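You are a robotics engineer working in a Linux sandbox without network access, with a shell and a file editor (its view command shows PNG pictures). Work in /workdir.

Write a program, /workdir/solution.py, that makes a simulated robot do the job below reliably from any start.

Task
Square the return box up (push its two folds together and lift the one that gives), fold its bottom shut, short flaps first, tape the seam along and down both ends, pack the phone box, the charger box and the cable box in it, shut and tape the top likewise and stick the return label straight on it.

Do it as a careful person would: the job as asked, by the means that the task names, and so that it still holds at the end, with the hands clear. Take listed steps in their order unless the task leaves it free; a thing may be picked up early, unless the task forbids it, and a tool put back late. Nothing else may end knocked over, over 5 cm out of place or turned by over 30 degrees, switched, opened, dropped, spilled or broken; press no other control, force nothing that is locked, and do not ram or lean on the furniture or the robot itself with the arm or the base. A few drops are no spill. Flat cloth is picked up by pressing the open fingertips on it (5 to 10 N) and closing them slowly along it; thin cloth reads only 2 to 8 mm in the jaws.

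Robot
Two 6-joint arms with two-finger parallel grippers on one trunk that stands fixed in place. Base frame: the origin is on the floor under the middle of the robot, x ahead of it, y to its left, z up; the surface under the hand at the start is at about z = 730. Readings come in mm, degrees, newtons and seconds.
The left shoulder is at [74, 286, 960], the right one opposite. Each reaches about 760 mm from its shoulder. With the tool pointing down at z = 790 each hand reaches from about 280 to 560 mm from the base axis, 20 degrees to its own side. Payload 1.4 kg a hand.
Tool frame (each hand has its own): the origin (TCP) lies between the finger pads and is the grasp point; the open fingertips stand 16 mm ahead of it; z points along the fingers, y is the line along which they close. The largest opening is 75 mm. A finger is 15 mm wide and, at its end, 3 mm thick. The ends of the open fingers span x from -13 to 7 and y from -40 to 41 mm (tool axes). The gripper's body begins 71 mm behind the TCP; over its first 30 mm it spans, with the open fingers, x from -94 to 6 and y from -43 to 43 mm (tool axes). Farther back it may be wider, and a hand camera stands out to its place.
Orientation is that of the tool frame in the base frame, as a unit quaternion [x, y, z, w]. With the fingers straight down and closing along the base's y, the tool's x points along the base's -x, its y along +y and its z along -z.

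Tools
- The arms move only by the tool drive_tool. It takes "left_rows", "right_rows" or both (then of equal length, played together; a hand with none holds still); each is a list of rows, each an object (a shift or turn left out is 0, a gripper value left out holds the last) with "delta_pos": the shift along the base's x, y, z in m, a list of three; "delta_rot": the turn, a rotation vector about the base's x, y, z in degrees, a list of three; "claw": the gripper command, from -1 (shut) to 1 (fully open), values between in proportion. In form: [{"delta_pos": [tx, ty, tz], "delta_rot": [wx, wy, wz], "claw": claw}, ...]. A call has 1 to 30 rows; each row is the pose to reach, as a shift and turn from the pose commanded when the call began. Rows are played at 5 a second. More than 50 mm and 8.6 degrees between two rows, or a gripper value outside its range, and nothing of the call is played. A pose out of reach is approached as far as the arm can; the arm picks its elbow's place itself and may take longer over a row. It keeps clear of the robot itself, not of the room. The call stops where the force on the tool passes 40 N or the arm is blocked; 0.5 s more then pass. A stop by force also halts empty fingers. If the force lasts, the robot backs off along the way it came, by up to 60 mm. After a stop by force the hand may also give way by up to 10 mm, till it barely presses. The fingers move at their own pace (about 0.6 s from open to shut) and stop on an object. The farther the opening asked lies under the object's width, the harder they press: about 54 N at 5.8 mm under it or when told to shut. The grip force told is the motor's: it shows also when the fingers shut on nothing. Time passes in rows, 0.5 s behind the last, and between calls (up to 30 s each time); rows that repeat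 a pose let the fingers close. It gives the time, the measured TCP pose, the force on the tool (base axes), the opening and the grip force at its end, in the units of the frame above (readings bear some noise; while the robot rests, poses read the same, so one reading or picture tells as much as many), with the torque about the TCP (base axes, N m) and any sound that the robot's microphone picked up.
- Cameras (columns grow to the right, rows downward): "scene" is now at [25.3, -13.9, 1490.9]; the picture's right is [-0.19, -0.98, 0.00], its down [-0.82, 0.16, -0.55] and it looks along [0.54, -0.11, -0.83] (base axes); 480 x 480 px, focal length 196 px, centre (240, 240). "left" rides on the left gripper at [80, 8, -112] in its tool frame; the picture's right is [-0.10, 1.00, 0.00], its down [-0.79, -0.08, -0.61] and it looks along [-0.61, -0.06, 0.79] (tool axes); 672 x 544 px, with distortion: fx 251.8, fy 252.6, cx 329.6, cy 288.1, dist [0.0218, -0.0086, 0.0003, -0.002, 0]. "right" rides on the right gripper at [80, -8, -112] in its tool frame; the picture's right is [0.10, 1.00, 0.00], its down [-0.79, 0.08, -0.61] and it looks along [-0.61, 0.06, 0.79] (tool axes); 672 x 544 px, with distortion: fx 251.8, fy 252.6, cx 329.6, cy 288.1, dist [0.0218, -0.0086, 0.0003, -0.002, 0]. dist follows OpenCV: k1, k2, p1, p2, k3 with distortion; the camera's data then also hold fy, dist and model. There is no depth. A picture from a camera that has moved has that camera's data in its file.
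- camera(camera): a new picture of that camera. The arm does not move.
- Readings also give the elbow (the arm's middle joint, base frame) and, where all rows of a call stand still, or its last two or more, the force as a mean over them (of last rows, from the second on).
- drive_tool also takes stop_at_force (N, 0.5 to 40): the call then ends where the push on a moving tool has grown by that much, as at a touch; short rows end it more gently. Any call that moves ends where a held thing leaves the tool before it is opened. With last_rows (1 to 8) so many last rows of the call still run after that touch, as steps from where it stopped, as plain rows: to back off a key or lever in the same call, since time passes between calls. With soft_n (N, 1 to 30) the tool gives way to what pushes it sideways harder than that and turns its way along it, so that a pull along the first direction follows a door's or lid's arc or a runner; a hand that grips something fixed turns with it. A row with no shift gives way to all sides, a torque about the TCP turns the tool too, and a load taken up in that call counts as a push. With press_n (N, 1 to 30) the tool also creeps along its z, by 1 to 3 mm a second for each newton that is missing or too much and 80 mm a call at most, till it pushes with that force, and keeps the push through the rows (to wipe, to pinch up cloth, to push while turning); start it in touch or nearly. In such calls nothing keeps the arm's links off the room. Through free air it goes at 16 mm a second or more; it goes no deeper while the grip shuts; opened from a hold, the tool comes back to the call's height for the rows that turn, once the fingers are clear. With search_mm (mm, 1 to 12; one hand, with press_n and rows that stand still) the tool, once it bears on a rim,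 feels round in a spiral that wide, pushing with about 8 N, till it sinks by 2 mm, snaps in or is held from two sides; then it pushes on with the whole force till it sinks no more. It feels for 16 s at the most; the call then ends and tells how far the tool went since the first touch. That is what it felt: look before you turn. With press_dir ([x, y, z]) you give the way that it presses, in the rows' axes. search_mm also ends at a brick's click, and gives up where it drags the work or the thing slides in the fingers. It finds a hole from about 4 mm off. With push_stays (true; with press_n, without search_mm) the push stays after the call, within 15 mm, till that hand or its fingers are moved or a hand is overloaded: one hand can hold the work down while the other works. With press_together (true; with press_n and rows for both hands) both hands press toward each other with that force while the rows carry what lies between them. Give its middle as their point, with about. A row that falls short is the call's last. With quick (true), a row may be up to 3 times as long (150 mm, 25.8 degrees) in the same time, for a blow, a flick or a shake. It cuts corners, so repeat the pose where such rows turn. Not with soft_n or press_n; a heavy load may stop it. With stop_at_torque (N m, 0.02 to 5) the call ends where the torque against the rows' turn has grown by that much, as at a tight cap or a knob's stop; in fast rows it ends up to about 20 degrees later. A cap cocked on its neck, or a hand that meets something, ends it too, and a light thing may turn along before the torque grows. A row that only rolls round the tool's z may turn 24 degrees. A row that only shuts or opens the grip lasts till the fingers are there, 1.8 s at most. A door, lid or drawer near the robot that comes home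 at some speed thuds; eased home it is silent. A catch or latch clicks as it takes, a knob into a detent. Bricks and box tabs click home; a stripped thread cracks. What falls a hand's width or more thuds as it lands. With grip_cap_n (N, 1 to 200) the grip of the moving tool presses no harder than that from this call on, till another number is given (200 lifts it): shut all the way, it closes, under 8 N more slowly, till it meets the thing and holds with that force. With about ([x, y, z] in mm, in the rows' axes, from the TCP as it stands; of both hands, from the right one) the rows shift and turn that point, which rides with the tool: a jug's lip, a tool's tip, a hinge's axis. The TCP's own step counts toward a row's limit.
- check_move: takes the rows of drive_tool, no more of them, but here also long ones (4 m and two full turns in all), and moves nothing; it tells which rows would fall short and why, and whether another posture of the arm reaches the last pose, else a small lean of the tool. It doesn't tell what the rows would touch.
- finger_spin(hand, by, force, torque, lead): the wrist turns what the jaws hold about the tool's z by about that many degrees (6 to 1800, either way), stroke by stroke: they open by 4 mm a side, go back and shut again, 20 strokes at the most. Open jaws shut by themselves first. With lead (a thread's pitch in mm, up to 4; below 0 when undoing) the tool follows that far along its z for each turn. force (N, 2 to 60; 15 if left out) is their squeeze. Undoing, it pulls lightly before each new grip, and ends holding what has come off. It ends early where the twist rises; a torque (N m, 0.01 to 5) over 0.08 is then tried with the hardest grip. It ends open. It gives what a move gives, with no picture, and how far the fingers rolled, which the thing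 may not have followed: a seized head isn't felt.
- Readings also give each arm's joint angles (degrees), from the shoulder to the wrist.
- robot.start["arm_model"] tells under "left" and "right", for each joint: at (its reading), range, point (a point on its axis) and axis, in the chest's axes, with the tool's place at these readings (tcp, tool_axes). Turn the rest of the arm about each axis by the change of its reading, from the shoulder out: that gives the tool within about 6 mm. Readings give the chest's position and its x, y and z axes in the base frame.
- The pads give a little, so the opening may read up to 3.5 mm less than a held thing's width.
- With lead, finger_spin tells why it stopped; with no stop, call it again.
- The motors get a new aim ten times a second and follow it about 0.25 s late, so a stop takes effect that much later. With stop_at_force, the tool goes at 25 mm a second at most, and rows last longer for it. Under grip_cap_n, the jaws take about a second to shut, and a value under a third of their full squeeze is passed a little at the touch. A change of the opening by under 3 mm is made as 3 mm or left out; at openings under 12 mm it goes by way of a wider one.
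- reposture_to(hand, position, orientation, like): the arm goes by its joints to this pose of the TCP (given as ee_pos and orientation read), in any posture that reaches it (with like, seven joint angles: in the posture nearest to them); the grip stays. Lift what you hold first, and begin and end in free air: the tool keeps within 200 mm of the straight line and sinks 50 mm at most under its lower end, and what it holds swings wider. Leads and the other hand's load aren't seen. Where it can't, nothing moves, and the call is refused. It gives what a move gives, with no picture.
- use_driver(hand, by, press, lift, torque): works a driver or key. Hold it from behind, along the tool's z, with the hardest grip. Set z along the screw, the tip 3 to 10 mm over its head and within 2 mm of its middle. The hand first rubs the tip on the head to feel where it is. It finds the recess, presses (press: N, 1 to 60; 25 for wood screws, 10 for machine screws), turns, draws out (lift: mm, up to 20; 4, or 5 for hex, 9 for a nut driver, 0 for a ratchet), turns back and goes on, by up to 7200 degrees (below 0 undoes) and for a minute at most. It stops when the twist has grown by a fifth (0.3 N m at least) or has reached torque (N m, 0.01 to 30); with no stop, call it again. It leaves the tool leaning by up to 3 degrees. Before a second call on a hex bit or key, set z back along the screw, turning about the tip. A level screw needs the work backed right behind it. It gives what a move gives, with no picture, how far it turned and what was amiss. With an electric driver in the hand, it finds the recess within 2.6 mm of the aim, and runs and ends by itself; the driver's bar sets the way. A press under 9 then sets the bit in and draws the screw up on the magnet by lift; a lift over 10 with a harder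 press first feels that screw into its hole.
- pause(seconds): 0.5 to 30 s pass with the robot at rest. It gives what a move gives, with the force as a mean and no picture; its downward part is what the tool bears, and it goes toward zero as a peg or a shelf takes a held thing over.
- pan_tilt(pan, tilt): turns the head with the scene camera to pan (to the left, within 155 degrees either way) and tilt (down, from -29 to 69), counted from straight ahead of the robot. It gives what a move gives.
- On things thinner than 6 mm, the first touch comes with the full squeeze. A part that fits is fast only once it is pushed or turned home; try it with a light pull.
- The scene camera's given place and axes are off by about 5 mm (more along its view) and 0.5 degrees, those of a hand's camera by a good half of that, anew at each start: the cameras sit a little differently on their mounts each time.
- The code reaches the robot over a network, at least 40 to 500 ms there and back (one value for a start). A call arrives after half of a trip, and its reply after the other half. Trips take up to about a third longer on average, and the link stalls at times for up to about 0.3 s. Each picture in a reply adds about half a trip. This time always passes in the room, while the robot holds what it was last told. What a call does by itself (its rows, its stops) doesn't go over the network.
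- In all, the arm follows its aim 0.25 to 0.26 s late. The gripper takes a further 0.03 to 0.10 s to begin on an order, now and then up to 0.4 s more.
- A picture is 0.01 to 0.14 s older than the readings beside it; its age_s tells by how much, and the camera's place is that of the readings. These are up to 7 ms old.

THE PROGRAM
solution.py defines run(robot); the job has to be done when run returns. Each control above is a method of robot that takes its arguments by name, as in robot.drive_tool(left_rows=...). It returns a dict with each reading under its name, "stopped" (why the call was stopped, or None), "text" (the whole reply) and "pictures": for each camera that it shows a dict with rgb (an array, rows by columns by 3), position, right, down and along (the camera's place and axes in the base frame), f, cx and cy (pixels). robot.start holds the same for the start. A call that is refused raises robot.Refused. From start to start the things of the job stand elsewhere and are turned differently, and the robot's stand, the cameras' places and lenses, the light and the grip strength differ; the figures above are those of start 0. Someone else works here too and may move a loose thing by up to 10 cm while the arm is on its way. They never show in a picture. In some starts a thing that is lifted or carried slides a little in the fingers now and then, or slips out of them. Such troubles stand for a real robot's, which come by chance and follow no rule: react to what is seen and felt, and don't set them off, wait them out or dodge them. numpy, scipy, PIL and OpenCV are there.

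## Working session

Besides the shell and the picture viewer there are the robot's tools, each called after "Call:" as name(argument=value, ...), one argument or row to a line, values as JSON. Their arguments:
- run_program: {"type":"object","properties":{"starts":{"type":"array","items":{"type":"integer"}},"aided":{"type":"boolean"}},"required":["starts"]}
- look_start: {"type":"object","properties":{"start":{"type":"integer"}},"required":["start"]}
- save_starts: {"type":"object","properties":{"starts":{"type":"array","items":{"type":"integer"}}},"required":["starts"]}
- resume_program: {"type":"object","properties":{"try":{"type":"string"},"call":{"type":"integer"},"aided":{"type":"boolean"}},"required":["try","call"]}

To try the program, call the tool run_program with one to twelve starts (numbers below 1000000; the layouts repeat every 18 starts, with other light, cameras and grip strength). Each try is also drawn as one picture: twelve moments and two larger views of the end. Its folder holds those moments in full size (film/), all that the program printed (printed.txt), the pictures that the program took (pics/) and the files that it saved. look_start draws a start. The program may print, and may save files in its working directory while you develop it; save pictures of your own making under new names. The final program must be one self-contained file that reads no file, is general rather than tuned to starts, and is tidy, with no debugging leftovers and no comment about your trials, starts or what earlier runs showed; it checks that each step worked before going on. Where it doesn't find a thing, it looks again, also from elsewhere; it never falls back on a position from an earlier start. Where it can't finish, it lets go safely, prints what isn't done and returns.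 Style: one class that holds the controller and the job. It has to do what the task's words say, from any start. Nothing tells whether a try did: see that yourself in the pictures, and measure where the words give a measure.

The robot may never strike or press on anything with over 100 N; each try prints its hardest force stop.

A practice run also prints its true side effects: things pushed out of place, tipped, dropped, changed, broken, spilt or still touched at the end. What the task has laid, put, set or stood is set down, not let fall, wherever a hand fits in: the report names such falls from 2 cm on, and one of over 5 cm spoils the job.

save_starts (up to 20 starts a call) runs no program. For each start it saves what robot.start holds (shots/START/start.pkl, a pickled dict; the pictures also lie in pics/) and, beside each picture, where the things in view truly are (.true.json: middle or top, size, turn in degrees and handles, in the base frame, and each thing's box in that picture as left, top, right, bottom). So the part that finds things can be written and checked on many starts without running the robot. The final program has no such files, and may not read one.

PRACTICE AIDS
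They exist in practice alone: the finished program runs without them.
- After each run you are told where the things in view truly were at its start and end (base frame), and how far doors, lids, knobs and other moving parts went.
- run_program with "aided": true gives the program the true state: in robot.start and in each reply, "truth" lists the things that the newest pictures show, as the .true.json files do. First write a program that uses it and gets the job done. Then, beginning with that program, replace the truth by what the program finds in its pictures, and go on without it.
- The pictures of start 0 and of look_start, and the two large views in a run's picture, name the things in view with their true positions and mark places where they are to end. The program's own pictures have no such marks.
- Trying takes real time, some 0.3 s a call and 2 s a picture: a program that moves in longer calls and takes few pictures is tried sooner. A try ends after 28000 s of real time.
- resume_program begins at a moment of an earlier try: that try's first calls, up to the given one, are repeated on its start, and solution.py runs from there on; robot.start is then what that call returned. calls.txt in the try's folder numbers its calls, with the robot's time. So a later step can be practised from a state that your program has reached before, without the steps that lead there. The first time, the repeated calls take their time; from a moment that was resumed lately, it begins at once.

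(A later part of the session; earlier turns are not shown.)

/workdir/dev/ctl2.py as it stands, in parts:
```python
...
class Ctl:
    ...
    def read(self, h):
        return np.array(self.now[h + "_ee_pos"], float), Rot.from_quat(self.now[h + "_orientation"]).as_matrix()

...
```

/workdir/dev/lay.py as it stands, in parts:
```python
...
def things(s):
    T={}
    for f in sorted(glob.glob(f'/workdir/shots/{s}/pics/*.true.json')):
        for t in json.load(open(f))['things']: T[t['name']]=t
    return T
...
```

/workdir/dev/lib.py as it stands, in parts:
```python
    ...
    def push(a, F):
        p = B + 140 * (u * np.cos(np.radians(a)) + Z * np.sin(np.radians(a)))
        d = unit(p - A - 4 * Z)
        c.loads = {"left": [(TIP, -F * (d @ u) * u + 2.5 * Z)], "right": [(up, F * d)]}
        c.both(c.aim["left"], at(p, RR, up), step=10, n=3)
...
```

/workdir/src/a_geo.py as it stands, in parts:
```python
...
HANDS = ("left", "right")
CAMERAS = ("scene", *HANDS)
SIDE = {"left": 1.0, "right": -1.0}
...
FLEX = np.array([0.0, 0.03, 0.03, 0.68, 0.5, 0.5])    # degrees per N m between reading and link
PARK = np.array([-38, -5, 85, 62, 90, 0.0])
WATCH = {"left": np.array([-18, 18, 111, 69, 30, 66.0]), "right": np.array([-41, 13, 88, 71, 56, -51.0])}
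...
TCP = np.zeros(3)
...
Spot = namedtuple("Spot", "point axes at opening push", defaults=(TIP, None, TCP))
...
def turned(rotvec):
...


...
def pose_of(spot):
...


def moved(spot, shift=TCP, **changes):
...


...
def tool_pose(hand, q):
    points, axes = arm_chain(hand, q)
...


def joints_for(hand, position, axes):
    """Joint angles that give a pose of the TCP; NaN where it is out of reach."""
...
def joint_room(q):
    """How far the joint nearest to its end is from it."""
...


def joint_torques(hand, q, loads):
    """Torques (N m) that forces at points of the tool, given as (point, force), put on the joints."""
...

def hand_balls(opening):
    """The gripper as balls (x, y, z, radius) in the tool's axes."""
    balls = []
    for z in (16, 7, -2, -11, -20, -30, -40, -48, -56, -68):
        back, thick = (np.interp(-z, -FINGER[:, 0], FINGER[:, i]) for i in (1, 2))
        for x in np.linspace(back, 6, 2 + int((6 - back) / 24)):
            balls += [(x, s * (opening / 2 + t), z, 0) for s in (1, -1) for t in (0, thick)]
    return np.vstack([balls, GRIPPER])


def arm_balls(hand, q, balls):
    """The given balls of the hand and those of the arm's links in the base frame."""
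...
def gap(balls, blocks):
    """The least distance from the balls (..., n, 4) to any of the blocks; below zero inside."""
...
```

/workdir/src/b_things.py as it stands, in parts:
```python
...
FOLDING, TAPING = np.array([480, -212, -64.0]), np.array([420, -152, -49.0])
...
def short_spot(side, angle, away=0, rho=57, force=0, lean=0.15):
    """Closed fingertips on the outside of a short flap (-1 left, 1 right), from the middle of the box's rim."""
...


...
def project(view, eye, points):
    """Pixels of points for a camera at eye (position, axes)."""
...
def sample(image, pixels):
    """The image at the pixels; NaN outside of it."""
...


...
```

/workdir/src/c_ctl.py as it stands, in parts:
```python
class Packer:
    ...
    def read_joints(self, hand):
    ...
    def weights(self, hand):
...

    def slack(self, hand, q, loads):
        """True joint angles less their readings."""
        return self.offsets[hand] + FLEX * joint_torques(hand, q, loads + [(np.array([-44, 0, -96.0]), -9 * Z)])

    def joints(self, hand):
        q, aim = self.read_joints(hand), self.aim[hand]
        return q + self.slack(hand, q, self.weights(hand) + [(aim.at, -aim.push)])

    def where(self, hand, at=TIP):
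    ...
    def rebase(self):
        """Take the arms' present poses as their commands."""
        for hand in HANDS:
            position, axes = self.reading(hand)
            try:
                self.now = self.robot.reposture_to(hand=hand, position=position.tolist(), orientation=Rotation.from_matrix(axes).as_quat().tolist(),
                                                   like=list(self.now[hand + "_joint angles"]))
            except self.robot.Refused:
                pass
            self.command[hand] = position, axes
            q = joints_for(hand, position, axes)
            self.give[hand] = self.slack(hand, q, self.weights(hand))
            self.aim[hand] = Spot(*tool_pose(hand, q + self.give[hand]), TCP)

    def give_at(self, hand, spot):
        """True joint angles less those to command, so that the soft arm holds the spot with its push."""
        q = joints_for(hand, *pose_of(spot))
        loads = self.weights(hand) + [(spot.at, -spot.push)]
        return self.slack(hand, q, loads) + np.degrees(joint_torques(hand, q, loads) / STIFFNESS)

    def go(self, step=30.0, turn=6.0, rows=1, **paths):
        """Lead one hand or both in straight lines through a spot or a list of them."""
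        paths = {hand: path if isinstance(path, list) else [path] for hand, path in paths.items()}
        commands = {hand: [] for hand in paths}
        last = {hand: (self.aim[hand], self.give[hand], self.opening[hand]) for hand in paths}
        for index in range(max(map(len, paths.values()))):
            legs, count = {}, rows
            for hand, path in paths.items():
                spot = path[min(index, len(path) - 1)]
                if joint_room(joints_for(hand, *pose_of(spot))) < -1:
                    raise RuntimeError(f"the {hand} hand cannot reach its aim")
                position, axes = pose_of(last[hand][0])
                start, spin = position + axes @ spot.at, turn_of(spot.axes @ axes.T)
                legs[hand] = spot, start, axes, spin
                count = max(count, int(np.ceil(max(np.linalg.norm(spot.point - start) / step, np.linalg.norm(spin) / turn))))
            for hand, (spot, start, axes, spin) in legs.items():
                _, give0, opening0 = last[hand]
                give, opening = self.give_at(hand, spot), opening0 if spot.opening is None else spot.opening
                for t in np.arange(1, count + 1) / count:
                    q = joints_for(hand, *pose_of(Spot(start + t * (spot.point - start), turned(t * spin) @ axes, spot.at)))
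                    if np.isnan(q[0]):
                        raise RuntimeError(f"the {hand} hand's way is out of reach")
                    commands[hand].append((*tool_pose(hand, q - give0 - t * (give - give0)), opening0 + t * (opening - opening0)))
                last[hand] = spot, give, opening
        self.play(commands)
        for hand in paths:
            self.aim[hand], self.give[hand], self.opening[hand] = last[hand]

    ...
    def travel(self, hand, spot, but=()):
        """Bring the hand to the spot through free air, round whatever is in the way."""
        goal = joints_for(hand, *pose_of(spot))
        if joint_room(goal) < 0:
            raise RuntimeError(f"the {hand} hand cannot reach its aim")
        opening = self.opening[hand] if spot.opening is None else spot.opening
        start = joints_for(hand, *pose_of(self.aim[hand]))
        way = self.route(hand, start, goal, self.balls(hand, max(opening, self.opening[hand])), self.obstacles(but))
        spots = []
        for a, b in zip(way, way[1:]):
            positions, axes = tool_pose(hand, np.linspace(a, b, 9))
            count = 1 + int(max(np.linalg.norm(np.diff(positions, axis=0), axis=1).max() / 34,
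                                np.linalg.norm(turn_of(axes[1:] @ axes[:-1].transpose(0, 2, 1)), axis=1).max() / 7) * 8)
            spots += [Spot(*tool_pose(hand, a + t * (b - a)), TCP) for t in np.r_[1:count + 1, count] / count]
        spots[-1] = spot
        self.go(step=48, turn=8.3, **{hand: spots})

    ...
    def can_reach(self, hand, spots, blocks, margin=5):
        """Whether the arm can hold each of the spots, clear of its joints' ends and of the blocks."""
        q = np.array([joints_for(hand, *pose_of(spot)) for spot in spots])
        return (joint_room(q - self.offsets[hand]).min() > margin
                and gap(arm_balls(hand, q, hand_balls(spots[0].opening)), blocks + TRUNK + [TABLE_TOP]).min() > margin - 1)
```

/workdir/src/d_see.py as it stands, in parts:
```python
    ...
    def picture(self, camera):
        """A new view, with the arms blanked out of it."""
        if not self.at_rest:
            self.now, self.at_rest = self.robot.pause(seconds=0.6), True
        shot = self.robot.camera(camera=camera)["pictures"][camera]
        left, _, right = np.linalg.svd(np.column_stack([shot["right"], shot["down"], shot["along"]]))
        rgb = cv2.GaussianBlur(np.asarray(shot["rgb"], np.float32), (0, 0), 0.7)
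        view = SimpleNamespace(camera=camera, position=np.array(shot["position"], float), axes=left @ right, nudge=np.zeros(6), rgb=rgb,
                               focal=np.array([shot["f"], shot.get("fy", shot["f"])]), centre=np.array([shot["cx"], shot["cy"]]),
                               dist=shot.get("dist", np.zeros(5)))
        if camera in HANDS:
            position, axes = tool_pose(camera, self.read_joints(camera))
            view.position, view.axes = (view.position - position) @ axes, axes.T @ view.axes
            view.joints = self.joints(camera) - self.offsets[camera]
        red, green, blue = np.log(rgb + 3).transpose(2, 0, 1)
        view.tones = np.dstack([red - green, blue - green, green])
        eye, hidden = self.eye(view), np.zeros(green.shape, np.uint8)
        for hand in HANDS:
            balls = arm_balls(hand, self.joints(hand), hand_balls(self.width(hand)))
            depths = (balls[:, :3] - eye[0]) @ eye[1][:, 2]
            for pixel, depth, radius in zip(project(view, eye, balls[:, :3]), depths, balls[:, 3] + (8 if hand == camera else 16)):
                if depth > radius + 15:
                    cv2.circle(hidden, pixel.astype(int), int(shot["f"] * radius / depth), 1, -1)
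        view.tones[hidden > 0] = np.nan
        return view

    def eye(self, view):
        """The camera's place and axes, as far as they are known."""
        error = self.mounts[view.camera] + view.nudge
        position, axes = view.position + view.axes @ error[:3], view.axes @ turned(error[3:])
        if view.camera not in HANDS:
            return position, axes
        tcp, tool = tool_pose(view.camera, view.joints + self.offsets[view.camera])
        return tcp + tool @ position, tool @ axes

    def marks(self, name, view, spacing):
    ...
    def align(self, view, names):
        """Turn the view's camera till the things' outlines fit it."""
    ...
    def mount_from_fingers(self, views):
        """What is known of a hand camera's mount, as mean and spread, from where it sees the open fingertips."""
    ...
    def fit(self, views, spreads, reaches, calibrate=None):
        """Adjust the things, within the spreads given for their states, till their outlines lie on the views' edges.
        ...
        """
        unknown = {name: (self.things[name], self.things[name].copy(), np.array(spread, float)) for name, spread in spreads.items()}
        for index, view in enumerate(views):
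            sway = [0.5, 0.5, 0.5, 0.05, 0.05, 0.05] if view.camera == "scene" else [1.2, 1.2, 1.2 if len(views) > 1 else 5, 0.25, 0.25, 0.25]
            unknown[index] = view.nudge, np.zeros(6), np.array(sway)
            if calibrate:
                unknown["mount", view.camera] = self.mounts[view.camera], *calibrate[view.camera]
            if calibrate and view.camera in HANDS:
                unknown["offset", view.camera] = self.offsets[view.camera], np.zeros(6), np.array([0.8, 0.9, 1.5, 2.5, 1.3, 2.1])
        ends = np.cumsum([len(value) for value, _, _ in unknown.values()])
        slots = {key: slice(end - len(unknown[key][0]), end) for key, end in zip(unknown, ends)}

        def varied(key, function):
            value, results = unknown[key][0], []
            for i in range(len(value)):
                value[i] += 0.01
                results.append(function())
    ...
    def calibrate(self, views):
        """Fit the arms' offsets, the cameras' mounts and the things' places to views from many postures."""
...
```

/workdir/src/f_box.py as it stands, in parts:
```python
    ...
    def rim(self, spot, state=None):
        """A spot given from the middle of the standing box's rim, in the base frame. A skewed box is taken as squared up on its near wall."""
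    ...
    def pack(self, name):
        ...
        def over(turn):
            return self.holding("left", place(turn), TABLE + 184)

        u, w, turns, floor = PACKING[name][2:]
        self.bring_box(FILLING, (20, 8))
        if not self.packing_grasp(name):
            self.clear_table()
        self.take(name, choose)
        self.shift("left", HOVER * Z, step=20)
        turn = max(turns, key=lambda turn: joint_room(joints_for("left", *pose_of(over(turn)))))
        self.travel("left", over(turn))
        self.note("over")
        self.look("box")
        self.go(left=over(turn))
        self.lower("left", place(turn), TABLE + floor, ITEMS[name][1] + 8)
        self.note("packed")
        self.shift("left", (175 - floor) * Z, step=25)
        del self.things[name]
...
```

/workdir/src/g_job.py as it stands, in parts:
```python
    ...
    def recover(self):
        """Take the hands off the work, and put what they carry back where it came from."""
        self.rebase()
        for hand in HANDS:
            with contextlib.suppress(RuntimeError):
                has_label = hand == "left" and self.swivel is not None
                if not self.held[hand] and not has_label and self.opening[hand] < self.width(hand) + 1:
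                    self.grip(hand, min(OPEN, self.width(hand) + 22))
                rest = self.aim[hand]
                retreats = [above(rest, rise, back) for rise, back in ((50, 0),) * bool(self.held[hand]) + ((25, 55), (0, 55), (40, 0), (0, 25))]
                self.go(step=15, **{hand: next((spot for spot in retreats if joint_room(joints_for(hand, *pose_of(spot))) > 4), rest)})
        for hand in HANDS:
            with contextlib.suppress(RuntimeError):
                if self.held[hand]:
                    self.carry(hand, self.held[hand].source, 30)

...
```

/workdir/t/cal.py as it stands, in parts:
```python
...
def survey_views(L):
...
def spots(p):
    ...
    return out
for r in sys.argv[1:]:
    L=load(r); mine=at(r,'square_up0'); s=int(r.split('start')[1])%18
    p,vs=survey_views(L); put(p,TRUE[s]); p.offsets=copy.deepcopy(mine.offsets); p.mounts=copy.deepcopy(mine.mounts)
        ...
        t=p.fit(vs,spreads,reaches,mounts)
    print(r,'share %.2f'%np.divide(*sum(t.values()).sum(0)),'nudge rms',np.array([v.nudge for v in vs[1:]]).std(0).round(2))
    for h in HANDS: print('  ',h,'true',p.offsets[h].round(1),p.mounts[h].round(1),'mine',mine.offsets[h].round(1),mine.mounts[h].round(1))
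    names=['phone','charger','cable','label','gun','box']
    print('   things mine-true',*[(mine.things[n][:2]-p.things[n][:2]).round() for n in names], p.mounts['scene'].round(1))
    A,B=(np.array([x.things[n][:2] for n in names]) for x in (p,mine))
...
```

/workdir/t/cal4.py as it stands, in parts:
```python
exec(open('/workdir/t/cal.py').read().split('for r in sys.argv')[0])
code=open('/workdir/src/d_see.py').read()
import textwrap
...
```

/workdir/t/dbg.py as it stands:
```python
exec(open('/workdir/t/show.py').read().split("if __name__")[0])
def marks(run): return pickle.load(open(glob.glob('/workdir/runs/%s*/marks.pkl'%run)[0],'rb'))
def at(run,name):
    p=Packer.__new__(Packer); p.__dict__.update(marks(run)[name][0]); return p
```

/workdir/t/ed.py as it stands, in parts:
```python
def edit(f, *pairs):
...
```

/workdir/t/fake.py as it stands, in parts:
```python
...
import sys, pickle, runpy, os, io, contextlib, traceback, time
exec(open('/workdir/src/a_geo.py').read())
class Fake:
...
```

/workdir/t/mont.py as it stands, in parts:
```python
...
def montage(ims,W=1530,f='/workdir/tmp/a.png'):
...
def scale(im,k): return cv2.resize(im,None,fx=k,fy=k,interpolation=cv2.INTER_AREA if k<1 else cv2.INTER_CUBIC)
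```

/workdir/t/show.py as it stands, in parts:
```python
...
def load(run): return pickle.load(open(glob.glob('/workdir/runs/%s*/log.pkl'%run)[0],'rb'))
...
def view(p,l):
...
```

```bash
cd /workdir; cp -r src tmp/src_108; cat > t/e1.py <<'E'
from ed import edit
edit('src/a_geo.py',
('''PARK = np''','''OFFSETS = np.array([0, 0.3, -0.5, 1.2, 0, 0]), np.array([0.5, 0.4, 0.5, 2.3, 1.2, 2.2])    # of the readings: mean and spread
ZEROED = np.array([0, 36, 89, 53, 86, 2.0]), np.array([436.4, 288.8, 844.4])               # readings, and where they put the TCP
PARK = np'''),
('''def hand_balls(opening):''','''def flex(hand, q, loads):
    """How far the links bend beyond the readings under the gripper's weight and these loads."""
    return FLEX * joint_torques(hand, q, loads + [(np.array([-44, 0, -96.0]), -9 * Z)])


def hand_balls(opening):'''))
edit('src/c_ctl.py',
('''    def slack(self, hand, q, loads):
        """True joint angles less their readings."""
        return self.offsets[hand] + FLEX * joint_torques(hand, q, loads + [(np.array([-44, 0, -96.0]), -9 * Z)])

    def joints(self, hand):
        q, aim = self.read_joints(hand), self.aim[hand]
        return q + self.slack(hand, q, self.weights(hand) + [(aim.at, -aim.push)])
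''','''    def drift(self, hand):
        """How far the arm is shifted as a whole: whatever its offsets, its TCP is true in the posture where it was zeroed."""
        return ZEROED[1] * [1, SIDE[hand], 1] - tool_pose(hand, ZEROED[0] + self.offsets[hand])[0]

    def true_pose(self, hand, q):
        position, axes = tool_pose(hand, q + self.offsets[hand])
        return position + self.drift(hand), axes

    def readings_at(self, hand, spot):
        position, axes = pose_of(spot)
        return joints_for(hand, position - self.drift(hand), axes) - self.offsets[hand]

    def bent_joints(self, hand):
        q, aim = self.read_joints(hand), self.aim[hand]
        return q + flex(hand, q, self.weights(hand) + [(aim.at, -aim.push)])

    def joints(self, hand):
        """The angles at which an arm without errors would stand as this one does."""
        return joints_for(hand, *self.true_pose(hand, self.bent_joints(hand)))
'''),
('''            self.give[hand] = self.slack(hand, q, self.weights(hand))
            self.aim[hand] = Spot(*tool_pose(hand, q + self.give[hand]), TCP)
''','''            self.give[hand] = flex(hand, q, self.weights(hand))
            self.aim[hand] = Spot(*self.true_pose(hand, q + self.give[hand]), TCP)
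'''),
('''        """True joint angles less those to command, so that the soft arm holds the spot with its push."""
        q = joints_for(hand, *pose_of(spot))
        loads = self.weights(hand) + [(spot.at, -spot.push)]
        return self.slack(hand, q, loads) + np''','''        """How far the soft joints give when the arm holds the spot with its push."""
        q = self.readings_at(hand, spot)
        loads = self.weights(hand) + [(spot.at, -spot.push)]
        return flex(hand, q, loads) + np'''),
('''                if joint_room(joints_for(hand, *pose_of(spot))) < -1:''','''                if joint_room(self.readings_at(hand, spot)) < -1:'''),
('''                    q = joints_for(hand, *pose_of(Spot(start + t * (spot.point - start), turned(t * spin) @ axes, spot.at)))''',
'''                    q = self.readings_at(hand, Spot(start + t * (spot.point - start), turned(t * spin) @ axes, spot.at))'''),
('''        if joint_room(goal) < 0:
            raise''','''        if joint_room(goal) < -5 or joint_room(self.readings_at(hand, spot)) < 0:
            raise'''),
('''        return (joint_room(q - self.offsets[hand]).min() > margin
''','''        return (joint_room(np.array([self.readings_at(hand, spot) for spot in spots])).min() > margin
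'''))
edit('src/d_see.py',
('''            view.joints = self.joints(camera) - self.offsets[camera]''','''            view.joints = self.bent_joints(camera)'''),
('''tool_pose(view.camera, view.joints + self.offsets[view.camera])''','''self.true_pose(view.camera, view.joints)'''),
('''self.offsets[view.camera], np.zeros(6), np.array([0.8, 0.9, 1.5, 2.5, 1.3, 2.1])''','''self.offsets[view.camera], *OFFSETS'''))
edit('src/g_job.py',('joint_room(joints_for(hand, *pose_of(spot))) > 4','joint_room(self.readings_at(hand, spot)) > 4'))
edit('src/f_box.py',('joint_room(joints_for("left", *pose_of(over(turn))))','joint_room(self.readings_at("left", over(turn)))'))
E
PYTHONPATH=t python3 t/e1.py; cat > t/cal8.py <<'E'
exec(open('/workdir/t/cal.py').read().split("for r in sys.argv")[0])
def cal(L,start,truth):
    p,vs=survey_views(L); p.offsets={h:np.zeros(6) for h in HANDS}; p.mounts={c:np.zeros(6) for c in CAMERAS}
    p.things={n:s.copy() for n,s in L[14]['state']['things'].items()}
    if not truth:
        t=p.calibrate(vs); return p,t
    leaf=start.things['leaflet'].copy(); put(p,truth); p.things['leaflet']=leaf
    mounts = {hand: p.mount_from_fingers([v for v in vs if v.camera == hand]) for hand in HANDS}; mounts["scene"] = np.zeros(6), np.array([2, 2, 4, 0.2, 0.2, 0.2])
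    spreads={n:np.pad([.3,.3,.3] if n in truth and n!='leaflet' else [15,15,6],(0,len(st)-3)) for n,st in p.things.items()}
    for reaches in ((12, 8, 5, 3), (5, 3, 2, 2)):
        for v in vs[1:]:
            v.nudge[:] = 0; p.align(v, [n for n in p.things if n not in ("gun", "leaflet")])
        t=p.fit(vs,spreads,reaches,mounts)
    p.nud=np.array([v.nudge for v in vs[1:]])
    return p,t
for r in sys.argv[1:]:
    L=load(r); s=int(r.split('start')[1])%18; old=at(r,'square_up0')
    mine,t0=cal(L,None,None); p,t=cal(L,mine,TRUE[s])
    print(r,'share %.2f %.2f'%(np.divide(*sum(t0.values()).sum(0)),np.divide(*sum(t.values()).sum(0))),'nudge rms',p.nud.std(0).round(2))
    for h in HANDS: print('  ',h,'true',p.offsets[h].round(1),p.mounts[h].round(1),'mine',mine.offsets[h].round(1),mine.mounts[h].round(1))
    names=[n for n in ['phone','charger','cable','label','gun','box'] if n in mine.things]
    print('   things mine-true',*[(mine.things[n][:2]-p.things[n][:2]).round() for n in names], p.mounts['scene'].round(1))
    for m,new in ((mine,1),(old,0)):
        A,B=(np.array([x.things[n][:2] for n in names]) for x in (p,m))
        a,b=(A-A.mean(0))@[1,1j],(B-B.mean(0))@[1,1j]; turn=np.degrees(np.angle((b*a.conj()).sum())); R=turned(turn*Z); sh=np.r_[B.mean(0)-R[:2,:2]@A.mean(0),0]
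        line='   %s tip error uwz:'%('new' if new else 'old')
        for k,(h,sp) in spots(p).items():
            q=m.readings_at(h,sp) if new else joints_for(h,*pose_of(sp))-m.offsets[h]; pos,ax=p.true_pose(h,q)
            line+=' %s %s'%(k,((R@(pos+ax@sp.at)+sh-sp.point)@turned(FOLDING[2]*Z)).round().astype(int))
        print(line,flush=True)
E
cd t; (OMP_NUM_THREADS=1 python3 cal8.py 108_start36 108_start37 108_start39 107_start2 107_start4 > ../tmp/c8a.txt 2>&1 &) ; time OMP_NUM_THREADS=1 python3 cal8.py 108_start42 108_start44 108_start7 107_start5 106_start1; sleep 20; cat ../tmp/c8a.txt
```

```text
108_start42 share 0.86 0.85 nudge rms [0.16 0.35 0.51 0.12 0.1  0.09]
   left true [ 0.5  0.3 -0.4  0.8  1.8  0.3] [-2.1 -0.7  6.1  0.1  0.1  0.1] mine [ 0.5  0.3 -0.5  0.9  1.8  0.4] [-2.1 -1.   6.8  0.1  0.1  0.1]
   right true [-0.1  0.5 -0.6  2.4  0.5  1.7] [ 4.1 -4.   7.5  0.1  0.1  0.1] mine [-0.1  0.5 -0.6  2.4  0.5  1.7] [ 4.1 -4.1  7.7  0.1  0.1  0.1]
   things mine-true [-2. -1.] [-0. -0.] [-0. -0.] [-1. -0.] [1. 8.] [-0. -1.] [-0.3 -2.2 -1.   0.4 -0.   0. ]
   new tip error uwz: R short [-1  0  0] L short [0 1 0] R hold [-1  0  0] L long [0 1 0] L long76 [0 0 0]
   old tip error uwz: R short [  2 -15   0] L short [  1 -14   1] R hold [  3 -15   0] L long [  2 -14   2] L long76 [  1 -14   1]
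108_start44 share 0.90 0.87 nudge rms [0.39 0.36 0.25 0.09 0.1  0.11]
   left true [ 0.3  0.1 -0.3  5.3  1.6 -0.7] [ 2.7 -2.4  4.8 -0.   0.   0.1] mine [ 0.4  0.2 -0.4  5.2  1.6 -0.7] [ 2.4 -2.6  5.7  0.   0.   0.1]
   right true [-0.1  0.8 -0.9  0.7  0.2  1.7] [ 0.8 -0.1 -0.1  0.   0.1 -0.1] mine [-0.   0.8 -0.8  0.9  0.2  1.9] [ 0.8  0.1  0.  -0.   0.1 -0.2]
   things mine-true [-0. -2.] [-1. -2.] [-1. -2.] [-1. -3.] [ 1. -1.] [-2. -3.] [-0.2  0.4  2.3 -0.1 -0.1  0.1]
   new tip error uwz: R short [ 2 -1  0] L short [2 0 0] R hold [ 2 -1  0] L long [2 0 0] L long76 [2 0 0]
   old tip error uwz: R short [21  3  0] L short [20  4 -2] R hold [19  1  0] L long [21  4 -2] L long76 [20  3 -1]
108_start7 share 0.90 0.89 nudge rms [0.28 0.53 0.72 0.08 0.12 0.13]
   left true [-0.3  0.6 -0.7  1.1 -1.3 -0.5] [ 1.9  2.9 -0.   0.1  0.1  0.1] mine [-0.3  0.6 -0.6  1.1 -1.3 -0.5] [1.9 3.  0.2 0.1 0.1 0.1]
   right true [ 0.1  0.6 -0.7 -0.2 -0.1  0.6] [ 0.5  1.1  2.1 -0.  -0.  -0.2] mine [ 0.1  0.5 -0.8 -0.  -0.1  0.7] [ 0.6  0.9  2.1 -0.  -0.1 -0.2]
   things mine-true [-1.  0.] [-0.  1.] [-0.  0.] [-0.  0.] [1. 4.] [-1. -0.] [ 0.3 -2.3 -2.7  0.4  0.1 -0. ]
   new tip error uwz: R short [-1  0  0] L short [-1  0  0] R hold [-1  0  0] L long [0 0 0] L long76 [-1  0  0]
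   old tip error uwz: R short [13 -3  1] L short [ 9 -4  1] R hold [11 -4  1] L long [ 9 -4  1] L long76 [ 8 -4  1]
107_start5 share 0.89 0.88 nudge rms [0.44 0.3  0.49 0.14 0.08 0.09]
   left true [ 0.6  0.  -0.3  0.   2.3 -0.1] [ 1.3  0.1  6.4  0.1 -0.  -0.1] mine [ 0.6  0.1 -0.4  0.   2.3  0. ] [ 1.1 -0.1  6.7  0.2 -0.  -0. ]
   right true [-0.4  0.7 -1.  -1.8 -0.8 -1.7] [ 0.6  0.3 -1.7  0.  -0.  -0.1] mine [-0.3  0.5 -0.9 -1.8 -0.8 -1.7] [ 0.8  0.2 -1.7 -0.  -0.  -0.2]
   things mine-true [ 0. -2.] [-0. -1.] [-0. -1.] [-1. -1.] [4. 5.] [ 0. -1.] [ 1.5  0.1  0.9 -0.1  0.3  0.1]
   new tip error uwz: R short [1 1 0] L short [1 0 0] R hold [0 1 0] L long [1 0 0] L long76 [1 0 0]
   old tip error uwz: R short [21 -2 -1] L short [21 -3 -1] R hold [20 -3  0] L long [21 -3 -1] L long76 [20 -3 -1]
106_start1 share 0.86 0.87 nudge rms [0.49 0.47 0.42 0.09 0.19 0.14]
   left true [ 0.1  0.4 -0.4  2.3 -0.5  1.6] [-0.  -3.9 -1.1  0.1  0.1  0.2] mine [ 0.   0.4 -0.4  2.5 -0.5  1.8] [ 0.  -3.7 -1.4  0.1  0.1  0.3]
   right true [-0.2  0.3 -0.6  5.7  0.6  2.2] [-2.3 -0.4  5.2  0.1 -0.  -0. ] mine [ 0.   0.  -0.3  5.6  0.5  2.2] [-2.3 -0.6  5.9  0.1 -0.1 -0. ]
   things mine-true [-1.  1.] [-0.  1.] [-1.  2.] [-1.  2.] [4. 8.] [0. 0.] [ 1.  -0.8 -1.5  0.1  0.2  0. ]
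   new tip error uwz: R short [-1  3  0] L short [-1  1  0] R hold [-1  3  0] L long [-1  1  0] L long76 [-2  1  0]
   old tip error uwz: R short [-17 -35   2] L short [-20 -30  -1] R hold [-13 -30   2] L long [-20 -29  -1] L long76 [-19 -29  -2]
108_start36 share 0.87 0.88 nudge rms [0.3  0.34 0.62 0.11 0.11 0.11]
   left true [ 0.2  0.1 -0.3 -0.3  1.  -2.9] [-1.7 -1.4 -1.1 -0.  -0.   0. ] mine [ 0.3  0.4 -0.4 -0.4  0.9 -2.8] [-2.  -1.7 -0.6  0.  -0.   0. ]
   right true [ 0.1  0.7 -0.9  0.1  1.1  3.3] [ 1.2 -0.3 -2.8  0.2  0.1  0.1] mine [ 0.2  0.5 -0.6  0.1  1.   3.4] [ 1.   0.1 -3.4  0.2  0.1 -0. ]
   things mine-true [-0. -2.] [-0. -3.] [-0. -2.] [-0. -1.] [3. 1.] [-0. -3.] [-0.7 -0.6 -0.1  0.1 -0.1 -0. ]
   new tip error uwz: R short [2 0 0] L short [2 0 0] R hold [2 0 0] L long [2 0 0] L long76 [2 0 0]
   old tip error uwz: R short [31  0  0] L short [29 -3  0] R hold [29 -2  0] L long [30 -3  0] L long76 [28 -4  0]
108_start37 share 0.87 0.87 nudge rms [0.42 0.55 0.47 0.1  0.16 0.15]
   left true [ 0.1  0.4 -0.6  2.5 -0.6  1.6] [1.6 4.  4.6 0.2 0.2 0.1] mine [-0.1  0.5 -0.5  2.4 -0.6  1.7] [1.4 4.1 4.5 0.1 0.2 0.2]
   right true [ 0.1  0.4 -0.7  5.8  0.5  2.4] [ 2.8 -2.8  7.2  0.1 -0.1 -0. ] mine [ 0.1  0.  -0.4  5.7  0.5  2.1] [ 2.4 -2.9  8.   0.2 -0.1  0.1]
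   things mine-true [1. 0.] [ 1. -0.] [1. 1.] [1. 1.] [6. 6.] [ 2. -1.] [-0.4  0.7 -0.8 -0.1 -0.1  0. ]
   new tip error uwz: R short [0 4 0] L short [0 1 0] R hold [0 3 0] L long [0 1 0] L long76 [0 2 0]
   old tip error uwz: R short [-15 -30   1] L short [-18 -29  -1] R hold [-12 -27   1] L long [-19 -28  -1] L long76 [-17 -28  -2]
108_start39 share 0.89 0.88 nudge rms [0.39 0.37 0.4  0.1  0.08 0.11]
   left true [ 0.1  0.2 -0.3  3.7 -0.3 -0.7] [ 1.1 -1.5  2.  -0.  -0.   0. ] mine [ 0.2  0.2 -0.3  3.7 -0.4 -0.7] [ 1.1 -1.4  2.2 -0.   0.   0.1]
   right true [ 0.6  0.7 -0.6  1.5  1.7 -2.6] [ 1.7 -1.   0.9  0.1  0.1 -0.1] mine [ 0.6  0.7 -0.7  1.6  1.7 -2.8] [ 1.7 -1.2  1.1  0.1  0.1 -0. ]
   things mine-true [-0.  0.] [-0.  0.] [-0.  0.] [-1.  0.] [2. 0.] [-1. -1.] [ 0.7  0.4  2.3 -0.1  0.1  0.1]
   new tip error uwz: R short [1 0 0] L short [1 0 0] R hold [0 0 0] L long [1 0 0] L long76 [1 0 0]
   old tip error uwz: R short [13 -2  0] L short [13 -5 -1] R hold [11 -4  0] L long [13 -5 -1] L long76 [12 -5 -1]
107_start2 share 0.87 0.84 nudge rms [0.3  0.35 0.32 0.09 0.12 0.13]
   left true [-0.6  0.1 -0.5  1.7 -1.2 -4.2] [ 1.  -1.7  1.3  0.1 -0.2 -0.1] mine [-0.5  0.1 -0.5  1.6 -1.2 -4.1] [ 0.7 -1.6  2.1  0.2 -0.2 -0. ]
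   right true [-0.2  0.3 -0.7 -2.2 -0.5  0.2] [ 2.6 -1.8 -4.8  0.  -0.1 -0.1] mine [-0.2 -0.  -0.6 -2.1 -0.6  0.3] [ 2.4 -2.1 -4.   0.  -0.1 -0.1]
   things mine-true [ 1. -0.] [-0. -1.] [ 0. -1.] [-1. -1.] [-1. 10.] [-1. -0.] [ 0.4  1.3 -3.2 -0.2  0.1 -0.1]
   new tip error uwz: R short [-1  0  0] L short [-1  1  0] R hold [-1  0  0] L long [-1  1  0] L long76 [-1  1  0]
   old tip error uwz: R short [-49 -31   1] L short [-50 -17  -1] R hold [-43 -25   1] L long [-52 -15  -1] L long76 [-48 -16   0]
107_start4 share 0.86 0.85 nudge rms [0.34 0.34 0.4  0.15 0.13 0.13]
   left true [ 0.1  0.1 -0.6  1.3  0.4  1.6] [-1.8 -2.9 -0.6  0.3 -0.1 -0. ] mine [-0.1  0.2 -0.6  1.3  0.4  1.8] [-1.8 -2.8 -0.4  0.3 -0.1 -0. ]
   right true [-0.   0.3 -0.6  2.1  0.1  2.2] [ 2.2  0.4  3.4  0.1  0.1 -0. ] mine [-0.   0.1 -0.3  1.9  0.1  1.9] [2.  0.  4.9 0.1 0.1 0.1]
   things mine-true [1. 1.] [1. 1.] [1. 0.] [-0.  1.] [5. 4.] [ 2. -0.] [ 1.2  0.7  0.1 -0.1  0.2  0.1]
   new tip error uwz: R short [0 3 0] L short [-1  1  0] R hold [0 3 0] L long [0 1 0] L long76 [-1  1  0]
   old tip error uwz: R short [-28 -24  -1] L short [-31 -18   0] R hold [-24 -20  -1] L long [-33 -17   0] L long76 [-30 -17   0]
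real	1m5.379s
user	1m3.617s
sys	0m0.792s
```

```bash
cd /workdir/t; cat > cal9.py <<'E'
exec(open('/workdir/t/cal8.py').read().split("for r in sys.argv[1:]:\n    L=load(r); s=")[0])
ims=[]
for r in sys.argv[1:]:
    L=load(r); s=int(r.split('start')[1])%18
    p,vs=survey_views(L); p.offsets={h:np.zeros(6) for h in HANDS}; p.mounts={c:np.zeros(6) for c in CAMERAS}
    p.things={n:st.copy() for n,st in L[14]['state']['things'].items()}
    p.calibrate(vs); mine=p.things['gun'].copy(); print(r,'mine',mine,'true',TRUE[s]['gun'],'in gun axes',np.r_[(mine-TRUE[s]['gun'])[:2],0]@turned(mine[2]*Z))
    for i,v in enumerate(vs):
        m=p.marks('gun',v,6); px=project(v,p.eye(v),m.points); ok=~np.isnan(sample(v.tones,px)[:,0])
        if ok.sum()>30:
            p.things['gun']=mine.copy(); keep=v.nudge.copy(); t=p.fit([v],{'gun':[12,12,8]},(8,5,3,2))['gun']; print('   ',i,v.camera,t,(p.things['gun']-TRUE[s]['gun']).round(1)); v.nudge[:]=keep
            p.things['gun']=TRUE[s]['gun'].astype(float).copy()
            if v.camera!='scene' and r==sys.argv[1]:
                im=v.rgb.clip(0,255).astype(np.uint8); m=p.marks('gun',v,6); px=project(v,p.eye(v),m.points)
                c=np.clip(np.median(px,0),[130,100],[672-130,544-100]).astype(int); im=scale(im,2)
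                for u in px: cv2.circle(im,tuple(((u+.5)*2).astype(int).tolist()),1,(0,255,0),-1)
                ims.append(np.ascontiguousarray(im[2*c[1]-200:2*c[1]+200,2*c[0]-260:2*c[0]+260]))
            p.things['gun']=mine.copy()
montage(ims)
E
OMP_NUM_THREADS=1 python3 cal9.py 107_start2 108_start37 108_start39 108_start42; cat mont.py | head -30
```

```text
107_start2 mine [ 538.53 -502.05   33.13] true [ 539. -512.   33.] in gun axes [5.05 8.59 0.  ]
    0 scene [[58. 70.]] [-1.3  9.8 -1. ]
    2 left [[40. 55.]] [ 0.1 10.7  0.1]
    3 left [[25. 38.]] [-2.4 14.8 -0.5]
108_start37 mine [ 468.1  -539.15  -10.15] true [ 462. -545.  -10.] in gun axes [4.97 6.83 0.  ]
    0 scene [[60. 68.]] [ 5.7  3.7 -0.2]
    2 left [[38. 53.]] [8.1 9.  0.7]
    12 right [[35. 50.]] [6.7 9.2 0.5]
    13 right [[31. 39.]] [7.8 5.5 2.1]
    14 right [[54. 68.]] [7.6 8.8 0.5]
108_start39 mine [ 505.35 -581.94  -13.36] true [ 503. -582.  -13.] in gun axes [2.28 0.6  0.  ]
    0 scene [[47. 58.]] [ 3.8 -1.7  0.1]
    2 left [[37. 51.]] [ 2.8 -1.8 -0.6]
    12 right [[38. 57.]] [2.3 1.4 4.4]
    13 right [[29. 36.]] [ 1.9  2.3 -1.3]
    14 right [[49. 59.]] [3.8 5.  0.7]
108_start42 mine [ 537.34 -557.2    25.92] true [ 536. -565.   26.] in gun axes [4.62 6.43 0.  ]
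    0 scene [[48. 58.]] [ 1.3  7.1 -0.4]
    2 left [[37. 52.]] [2.6 9.3 0.5]
    12 right [[20. 29.]] [ 2.9 13.2 -0.8]
    14 right [[29. 41.]] [1.  8.3 0.2]
import sys,pickle,cv2,numpy as np
from PIL import Image
def montage(ims,W=1530,f='/workdir/tmp/a.png'):
    x=y=h=w=0;P=[]
    for im in ims:
        if x+im.shape[1]>W: x=0;y+=h;h=0
        P.append((x,y)); x+=im.shape[1]; h=max(h,im.shape[0]); w=max(w,x)
    o=np.zeros((y+h,w,3),np.uint8)
    for im,(x,y) in zip(ims,P): o[y:y+im.shape[0],x:x+im.shape[1]]=im if im.ndim==3 else im[...,None]
    Image.fromarray(o).save(f)
def scale(im,k): return cv2.resize(im,None,fx=k,fy=k,interpolation=cv2.INTER_AREA if k<1 else cv2.INTER_CUBIC)
```

```bash
cd /workdir/t; cat > r1.py <<'E'
exec(open('/workdir/t/dbg.py').read())
p=at('108_start36','crease0'); p.offsets={h:np.zeros(6) for h in HANDS}
print(p.things['box'])
for shut in (False,True):
  p.bottom_shut=shut
  for dw in (0,6,10,14):
    out=[]
    for off in ((0,0,0),(18,0,0),(-18,0,0),(0,18,0),(0,-18,0),(0,0,8),(0,0,-8)):
        p.things['box']=np.r_[FOLDING+off,90,0,0,0,0]
        sp=[p.rim(moved(short_spot(1,a),dw*Y)) for a in range(0,106,5)]+[p.rim(moved(short_spot(1,0,18),dw*Y)),p.rim(moved(short_spot(1,0,22,lean=.45),10*X+50*Z+dw*Y)),p.rim(moved(short_spot(1, 0, -20, 100, lean=0.35),dw*Y))]
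        q=np.array([p.readings_at('right',s) for s in sp]); out.append(joint_room(q).min())
    p.things['box']=np.r_[FOLDING,90,0,0,0,0]; parts=p.parts('box')
    g=[[gap(arm_balls('right',joints_for('right',*pose_of(p.rim(moved(short_spot(1,a),dw*Y)))),hand_balls(0)),[parts[k]]) for a in (30,60,90,105)] for k in (6,7)]
    print(shut,dw,np.round(out),'near/far gap',np.round(g).tolist())
parts=p.parts('box')
print('left',[[gap(arm_balls('left',joints_for('left',*pose_of(p.rim(short_spot(-1,a)))),hand_balls(0)),[parts[k]]).round() for a in (30,60,90,100)] for k in (6,7)])
E
python3 r1.py
```

```text
[ 477.27 -197.33  -63.35   80.01    0.44   -0.76    2.21   -0.18]
False 0 [12.  8. 15. 12. 11.  7. 15.] near/far gap [[10.0, 7.0, 3.0, 1.0], [75.0, 61.0, 45.0, 43.0]]
False 6 [11.  6. 14. 11. 10.  6. 15.] near/far gap [[15.0, 13.0, 8.0, 6.0], [72.0, 56.0, 40.0, 37.0]]
False 10 [10.  5. 14. 11. 10.  5. 14.] near/far gap [[19.0, 17.0, 12.0, 10.0], [70.0, 54.0, 36.0, 33.0]]
False 14 [ 9.  4. 13. 10.  9.  4. 13.] near/far gap [[23.0, 20.0, 16.0, 14.0], [68.0, 52.0, 32.0, 29.0]]
True 0 [27. 24. 30. 28. 27. 24. 30.] near/far gap [[10.0, 7.0, 3.0, 1.0], [75.0, 61.0, 45.0, 43.0]]
True 6 [27. 23. 29. 27. 26. 23. 30.] near/far gap [[15.0, 13.0, 8.0, 6.0], [72.0, 56.0, 40.0, 37.0]]
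True 10 [26. 23. 29. 26. 25. 22. 29.] near/far gap [[19.0, 17.0, 12.0, 10.0], [70.0, 54.0, 36.0, 33.0]]
True 14 [25. 22. 28. 26. 25. 22. 29.] near/far gap [[23.0, 20.0, 16.0, 14.0], [68.0, 52.0, 32.0, 29.0]]
left [[np.float64(13.0), np.float64(13.0), np.float64(13.0), np.float64(13.0)], [np.float64(55.0), np.float64(34.0), np.float64(27.0), np.float64(27.0)]]
```

```bash
cd /workdir; grep -h " long \| held \|inhand\| short " runs/108_start*/full.txt runs/107*/full.txt | cut -c1-150 | sort -k2,2 | awk '{$1=""; print}' | head -120
```

```text
 held l[1 0 -1] w0.0 r[1 -2 -1] w75.0
 held l[2 0 -2] w0.0 r[5 -2 -4] w72.6
 held l[2 0 -2] w0.0 r[2 -2 -4] w74.9
 held l[0 -1 0] w0.0 r[4 -1 -4] w75.0
 held l[2 0 -1] w0.0 r[3 -2 -3] w75.1
 held l[3 1 -1] w0.0 r[4 -2 -4] w74.7
 held l[2 0 -3] w0.0 r[4 -2 -4] w72.6
 held l[1 1 0] w0.0 r[2 -2 -4] w74.8
 held l[2 1 0] w0.0 r[4 -2 -1] w72.8
 held l[0 -1 0] w0.0 r[0 -5 -5] w75.0
 held l[2 0 -3] w0.0 r[3 -1 -3] w75.0
 held l[1 0 -3] w0.0 r[1 -1 -3] w72.5
 held l[1 0 0] w0.0 r[4 -1 -3] w75.0
 held l[2 -1 -1] w0.0 r[4 0 -2] w75.0
 held l[1 1 -2] w0.0 r[2 -3 -4] w72.6
 held l[2 -2 -2] w0.0 r[2 -2 -4] w72.6
 held l[1 0 -2] w0.0 r[3 -3 -5] w75.0
 long l[0 1 3] w2.6 r[1 -5 -3] w74.8
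 long l[4 15 54] w15.0 r[8 2 -5] w74.9
 long l[0 2 3] w2.6 r[2 -6 -5] w74.8
 long l[1 2 2] w2.6 r[-1 2 -1] w75.0
 long l[-1 3 2] w2.5 r[4 -4 -5] w74.8
 long l[-1 -2 3] w2.5 r[2 -2 -4] w75.1
 long l[0 -1 2] w2.5 r[2 -6 -6] w75.0
 long l[1 2 3] w2.6 r[0 0 -2] w75.0
 long l[0 -1 3] w2.7 r[2 -3 -5] w72.6
 long l[1 -1 1] w2.5 r[1 1 -2] w75.0
 long l[1 0 2] w2.5 r[0 0 -1] w75.0
 long l[1 0 5] w2.5 r[1 0 -2] w75.1
 long l[1 0 2] w2.7 r[2 2 -1] w75.0
 long l[0 -4 5] w2.6 r[6 -3 -12] w74.6
 long l[1 0 3] w2.6 r[3 1 -2] w75.0
 long l[-1 -2 3] w2.5 r[4 -4 -3] w72.5
 long l[2 1 4] w2.5 r[2 0 -1] w72.5
 long l[1 3 3] w2.8 r[0 -4 -6] w74.8
 long l[0 -1 0] w2.8 r[1 0 -1] w75.0
 long l[-1 5 1] w2.5 r[3 -2 -3] w75.0
 long l[-1 4 2] w2.5 r[5 -1 -3] w75.0
 long l[-2 0 3] w2.5 r[1 -1 -3] w72.5
 long l[2 -4 1] w2.5 r[1 -1 -3] w75.0
 long l[1 0 2] w2.5 r[0 2 0] w72.5
 long l[2 -3 2] w2.5 r[1 1 -1] w75.0
 long l[0 3 4] w2.8 r[4 -1 -2] w75.0
 long l[-2 3 2] w2.7 r[2 -3 -5] w72.6
 long l[0 7 2] w2.5 r[2 -3 -4] w72.6
 long l[0 -3 3] w2.6 r[3 1 0] w75.0
 long l[1 -1 2] w2.4 r[1 0 -2] w75.0
 long l[1 1 3] w2.6 r[0 0 -2] w75.0
 long l[-1 1 6] w2.5 r[4 -2 -5] w75.0
 long l[0 -2 3] w2.5 r[4 0 -4] w75.0
 short l[-1 0 2] w2.6 r[7 3 3] w0.0
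 short l[-1 0 2] w2.6 r[9 0 3] w0.0
 short l[-2 0 1] w2.5 r[9 -1 2] w0.0
 short l[-4 -1 -6] w0.0 r[1 1 1] w2.6
 short l[-4 -1 -5] w0.0 r[0 0 -1] w2.6
 short l[-2 -1 -1] w2.5 r[8 3 7] w0.0
 short l[-1 0 2] w2.5 r[9 4 11] w0.0
 short l[0 0 3] w2.5 r[6 3 3] w0.0
 short l[-6 -1 -9] w0.0 r[0 -1 0] w2.5
 short l[-2 -1 1] w2.4 r[7 2 3] w0.0
 short l[-4 0 -5] w0.0 r[1 1 0] w2.5
 short l[-4 -2 -4] w0.0 r[0 -1 0] w2.5
 short l[-8 1 -11] w0.0 r[0 1 1] w2.5
 short l[-2 0 1] w2.6 r[7 3 1] w0.0
 short l[-4 -1 -5] w0.0 r[0 1 2] w2.4
 short l[-7 -1 -8] w0.0 r[1 1 0] w2.6
 short l[-1 -1 1] w2.5 r[9 2 11] w0.0
 short l[-2 0 -3] w0.0 r[-1 0 1] w2.5
 short l[-2 -1 1] w2.6 r[7 3 7] w0.0
 short l[-1 1 2] w0.0 r[-1 2 3] w2.6
 short l[-1 0 0] w2.5 r[7 2 6] w0.0
 short l[-1 0 1] w2.5 r[7 1 6] w0.0
 short l[-1 0 2] w2.5 r[7 6 9] w0.0
 short l[-3 2 -3] w0.0 r[-1 0 3] w2.5
 short l[-3 0 0] w0.0 r[0 0 3] w2.5
 short l[-3 0 1] w0.0 r[-1 1 5] w2.5
 short l[-1 0 2] w2.6 r[6 2 9] w0.0
 short l[-1 -1 1] w2.7 r[5 2 3] w0.0
 short l[0 0 0] w2.5 r[8 -1 3] w0.0
 short l[-2 1 0] w0.0 r[-2 0 4] w2.6
 short l[-3 1 1] w0.0 r[0 0 3] w2.4
 short l[-2 1 -1] w0.0 r[0 -2 3] w2.5
 short l[0 0 4] w2.5 r[9 1 9] w0.0
 short l[-2 -1 2] w0.0 r[1 1 4] w2.5
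 ! 395 drive_tool [('stopped', 'stopped in row 4 (left hand): the held thing left the tool; the commanded pose is now the measured one')]
 ! 582 drive_tool [('stopped', 'stopped in row 6 (right hand): the held thing left the tool; the commanded pose is now the measured one')]
 ! 60 drive_tool [('stopped', 'stopped in row 6 (left hand): the held thing left the tool; the commanded pose is now the measured one')]
 inhand#101 gun [ 0.1 0.1 0. -0. -0.1 0.2] true-mine uwz 0 -2 7 | 0.89 81
 inhand#104 gun [-0. -0. -1. -0.1 -0.8 -0.1] true-mine uwz -1 -1 2 | 0.74 74
 inhand#104 gun [ 0.7 -0.2 -2. -0.1 -1.5 -0.2] true-mine uwz 1 -3 2 | 0.92 72
 inhand#104 gun [ 1.2 -0.1 -1.3 -0.1 -1.9 0. ] true-mine uwz 0 -5 2 | 0.70 70
 inhand#109 gun [-2.4 0.6 31.7 -2.2 -7.1 -1. ] true-mine uwz 3 -8 7 | 0.73 83
 inhand#109 gun [ 0.1 0.2 0.6 -0. 0. 0.3] true-mine uwz 2 -3 6 | 0.70 71
 inhand#110 gun [ 2. 0.1 0.4 -0. -0.5 0.2] true-mine uwz 0 -3 7 | 0.84 77
 inhand#112 gun [-0.9 0.2 -0.1 -0. -0.4 0.2] true-mine uwz 3 1 4 | 0.75 71
 inhand#117 gun [ 0.5 0.1 -1.9 0.1 -1. 0.3] true-mine uwz 0 -1 2 | 0.86 74
 inhand#119 gun [ 1.5 0.2 0.2 -0. -0.2 0.3] true-mine uwz 0 -2 7 | 0.87 76
 inhand#127 gun [ 1.4 -0.2 -0.4 0. 0.5 -0.5] true-mine uwz -1 -3 3 | 0.78 77
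 inhand#128 gun [ 1. 0.1 -0.4 -0. -0.9 0.2] true-mine uwz 0 -2 6 | 0.87 75
 inhand#136 gun [ 1.2 -0.3 -0.8 -0. 0.1 -0.4] true-mine uwz -1 -2 2 | 0.76 72
 inhand#145 gun [ 1.3 -0.1 -0.2 0. 0.6 -0.5] true-mine uwz -1 -1 3 | 0.77 78
 inhand#54 gun [-1.4 0.1 -0.5 0. 0.3 0.2] true-mine uwz 1 -2 8 | 0.89 80
 inhand#54 gun [-1.3 0.2 -0.6 0. 0.3 0.2] true-mine uwz 3 2 4 | 0.77 75
 inhand#58 gun [ 0.2 -0.1 -0.9 -0.1 -0.7 -0.2] true-mine uwz 0 -1 2 | 0.71 72
 inhand#58 gun [ 0.4 -0.1 -1.5 -0. -0.4 -0.1] true-mine uwz 2 -2 1 | 0.86 73
 inhand#58 gun [ 1.7 -0.2 -0.9 -0. -1.2 -0.2] true-mine uwz 1 -6 1 | 0.68 69
 inhand#58 gun [-0.6 0.2 -0.5 0. 0.6 -0. ] true-mine uwz 2 -1 5 | 0.82 77
 inhand#63 gun [ 1.6 0.2 -0.6 0. -0. 0.3] true-mine uwz 0 0 2 | 0.82 73
 inhand#80 gun [ 3.3 -0.4 0. -0.1 -4. -0.2] true-mine uwz 0 -2 4 | 0.62 72
```

```bash
cd /workdir; cat runs/108_start39/printed.txt | head -40; grep -n -B3 -A42 "inhand#109 gun \[-2.4" runs/108_start39/full.txt | cut -c1-170
```

```text
@ survey0 0 gauge [-9.9 -4.4  0.9] share 0.89
@ square_up0 53   ! 60 drive_tool [('stopped', 'stopped in row 6 (left hand): the held thing left the tool; the commanded pose is now the measured one')]
TROUBLE 62 RuntimeError('stopped in row 6 (left hand): the held thing left the tool; the commanded pose is now the measured one') ['carry:1003', 'travel:637', 'go:518', 'play:547']
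   review 0.94 l 2 0 0 0 0; 0.91 l 2 0 0 0 0; l[-2 1 1] w22.0 r[0 1 2] w75.0
@ square_up1 78 @ stand_up0 203 look#45 box  432 -39 -88 86 -1 3 -1 -1 | err 9 0 0 0 -1 3 -2 -1 | exp -8 0 -1 | 0.96 77
@ crease0 221 @ seal0 290 @ lay_down0 355 @ stand_up1 373 look#75 box  486 -127 -78 90 -3 1 -1 -1 | err 24 4 11 180 -3 1 -3 -2 | exp -2 0 1 | 1.00 73
@ phone0 391 @ charger0 408 @ cable0 425 @ crease1 442 @ seal1 527 TROUBLE 577 RuntimeError('the right hand cannot reach its aim') ['seal:1487', 'tape:1461', 'travel:626']
   review 0.91 s 90 85 84 49 54; 0.78 s 90 93 92 92 84; l[-1 0 0] w22.0 r[2 -1 3] w59.8
@ seal2 599 @ peel_label0 664 @ lay_label0 682 @ press_label0 695 @ put_gun_back0 711 The box is folded, packed, taped and labelled.
end 727 t1360 cpu 53 pics 144 10:59:56 11:31:14
```

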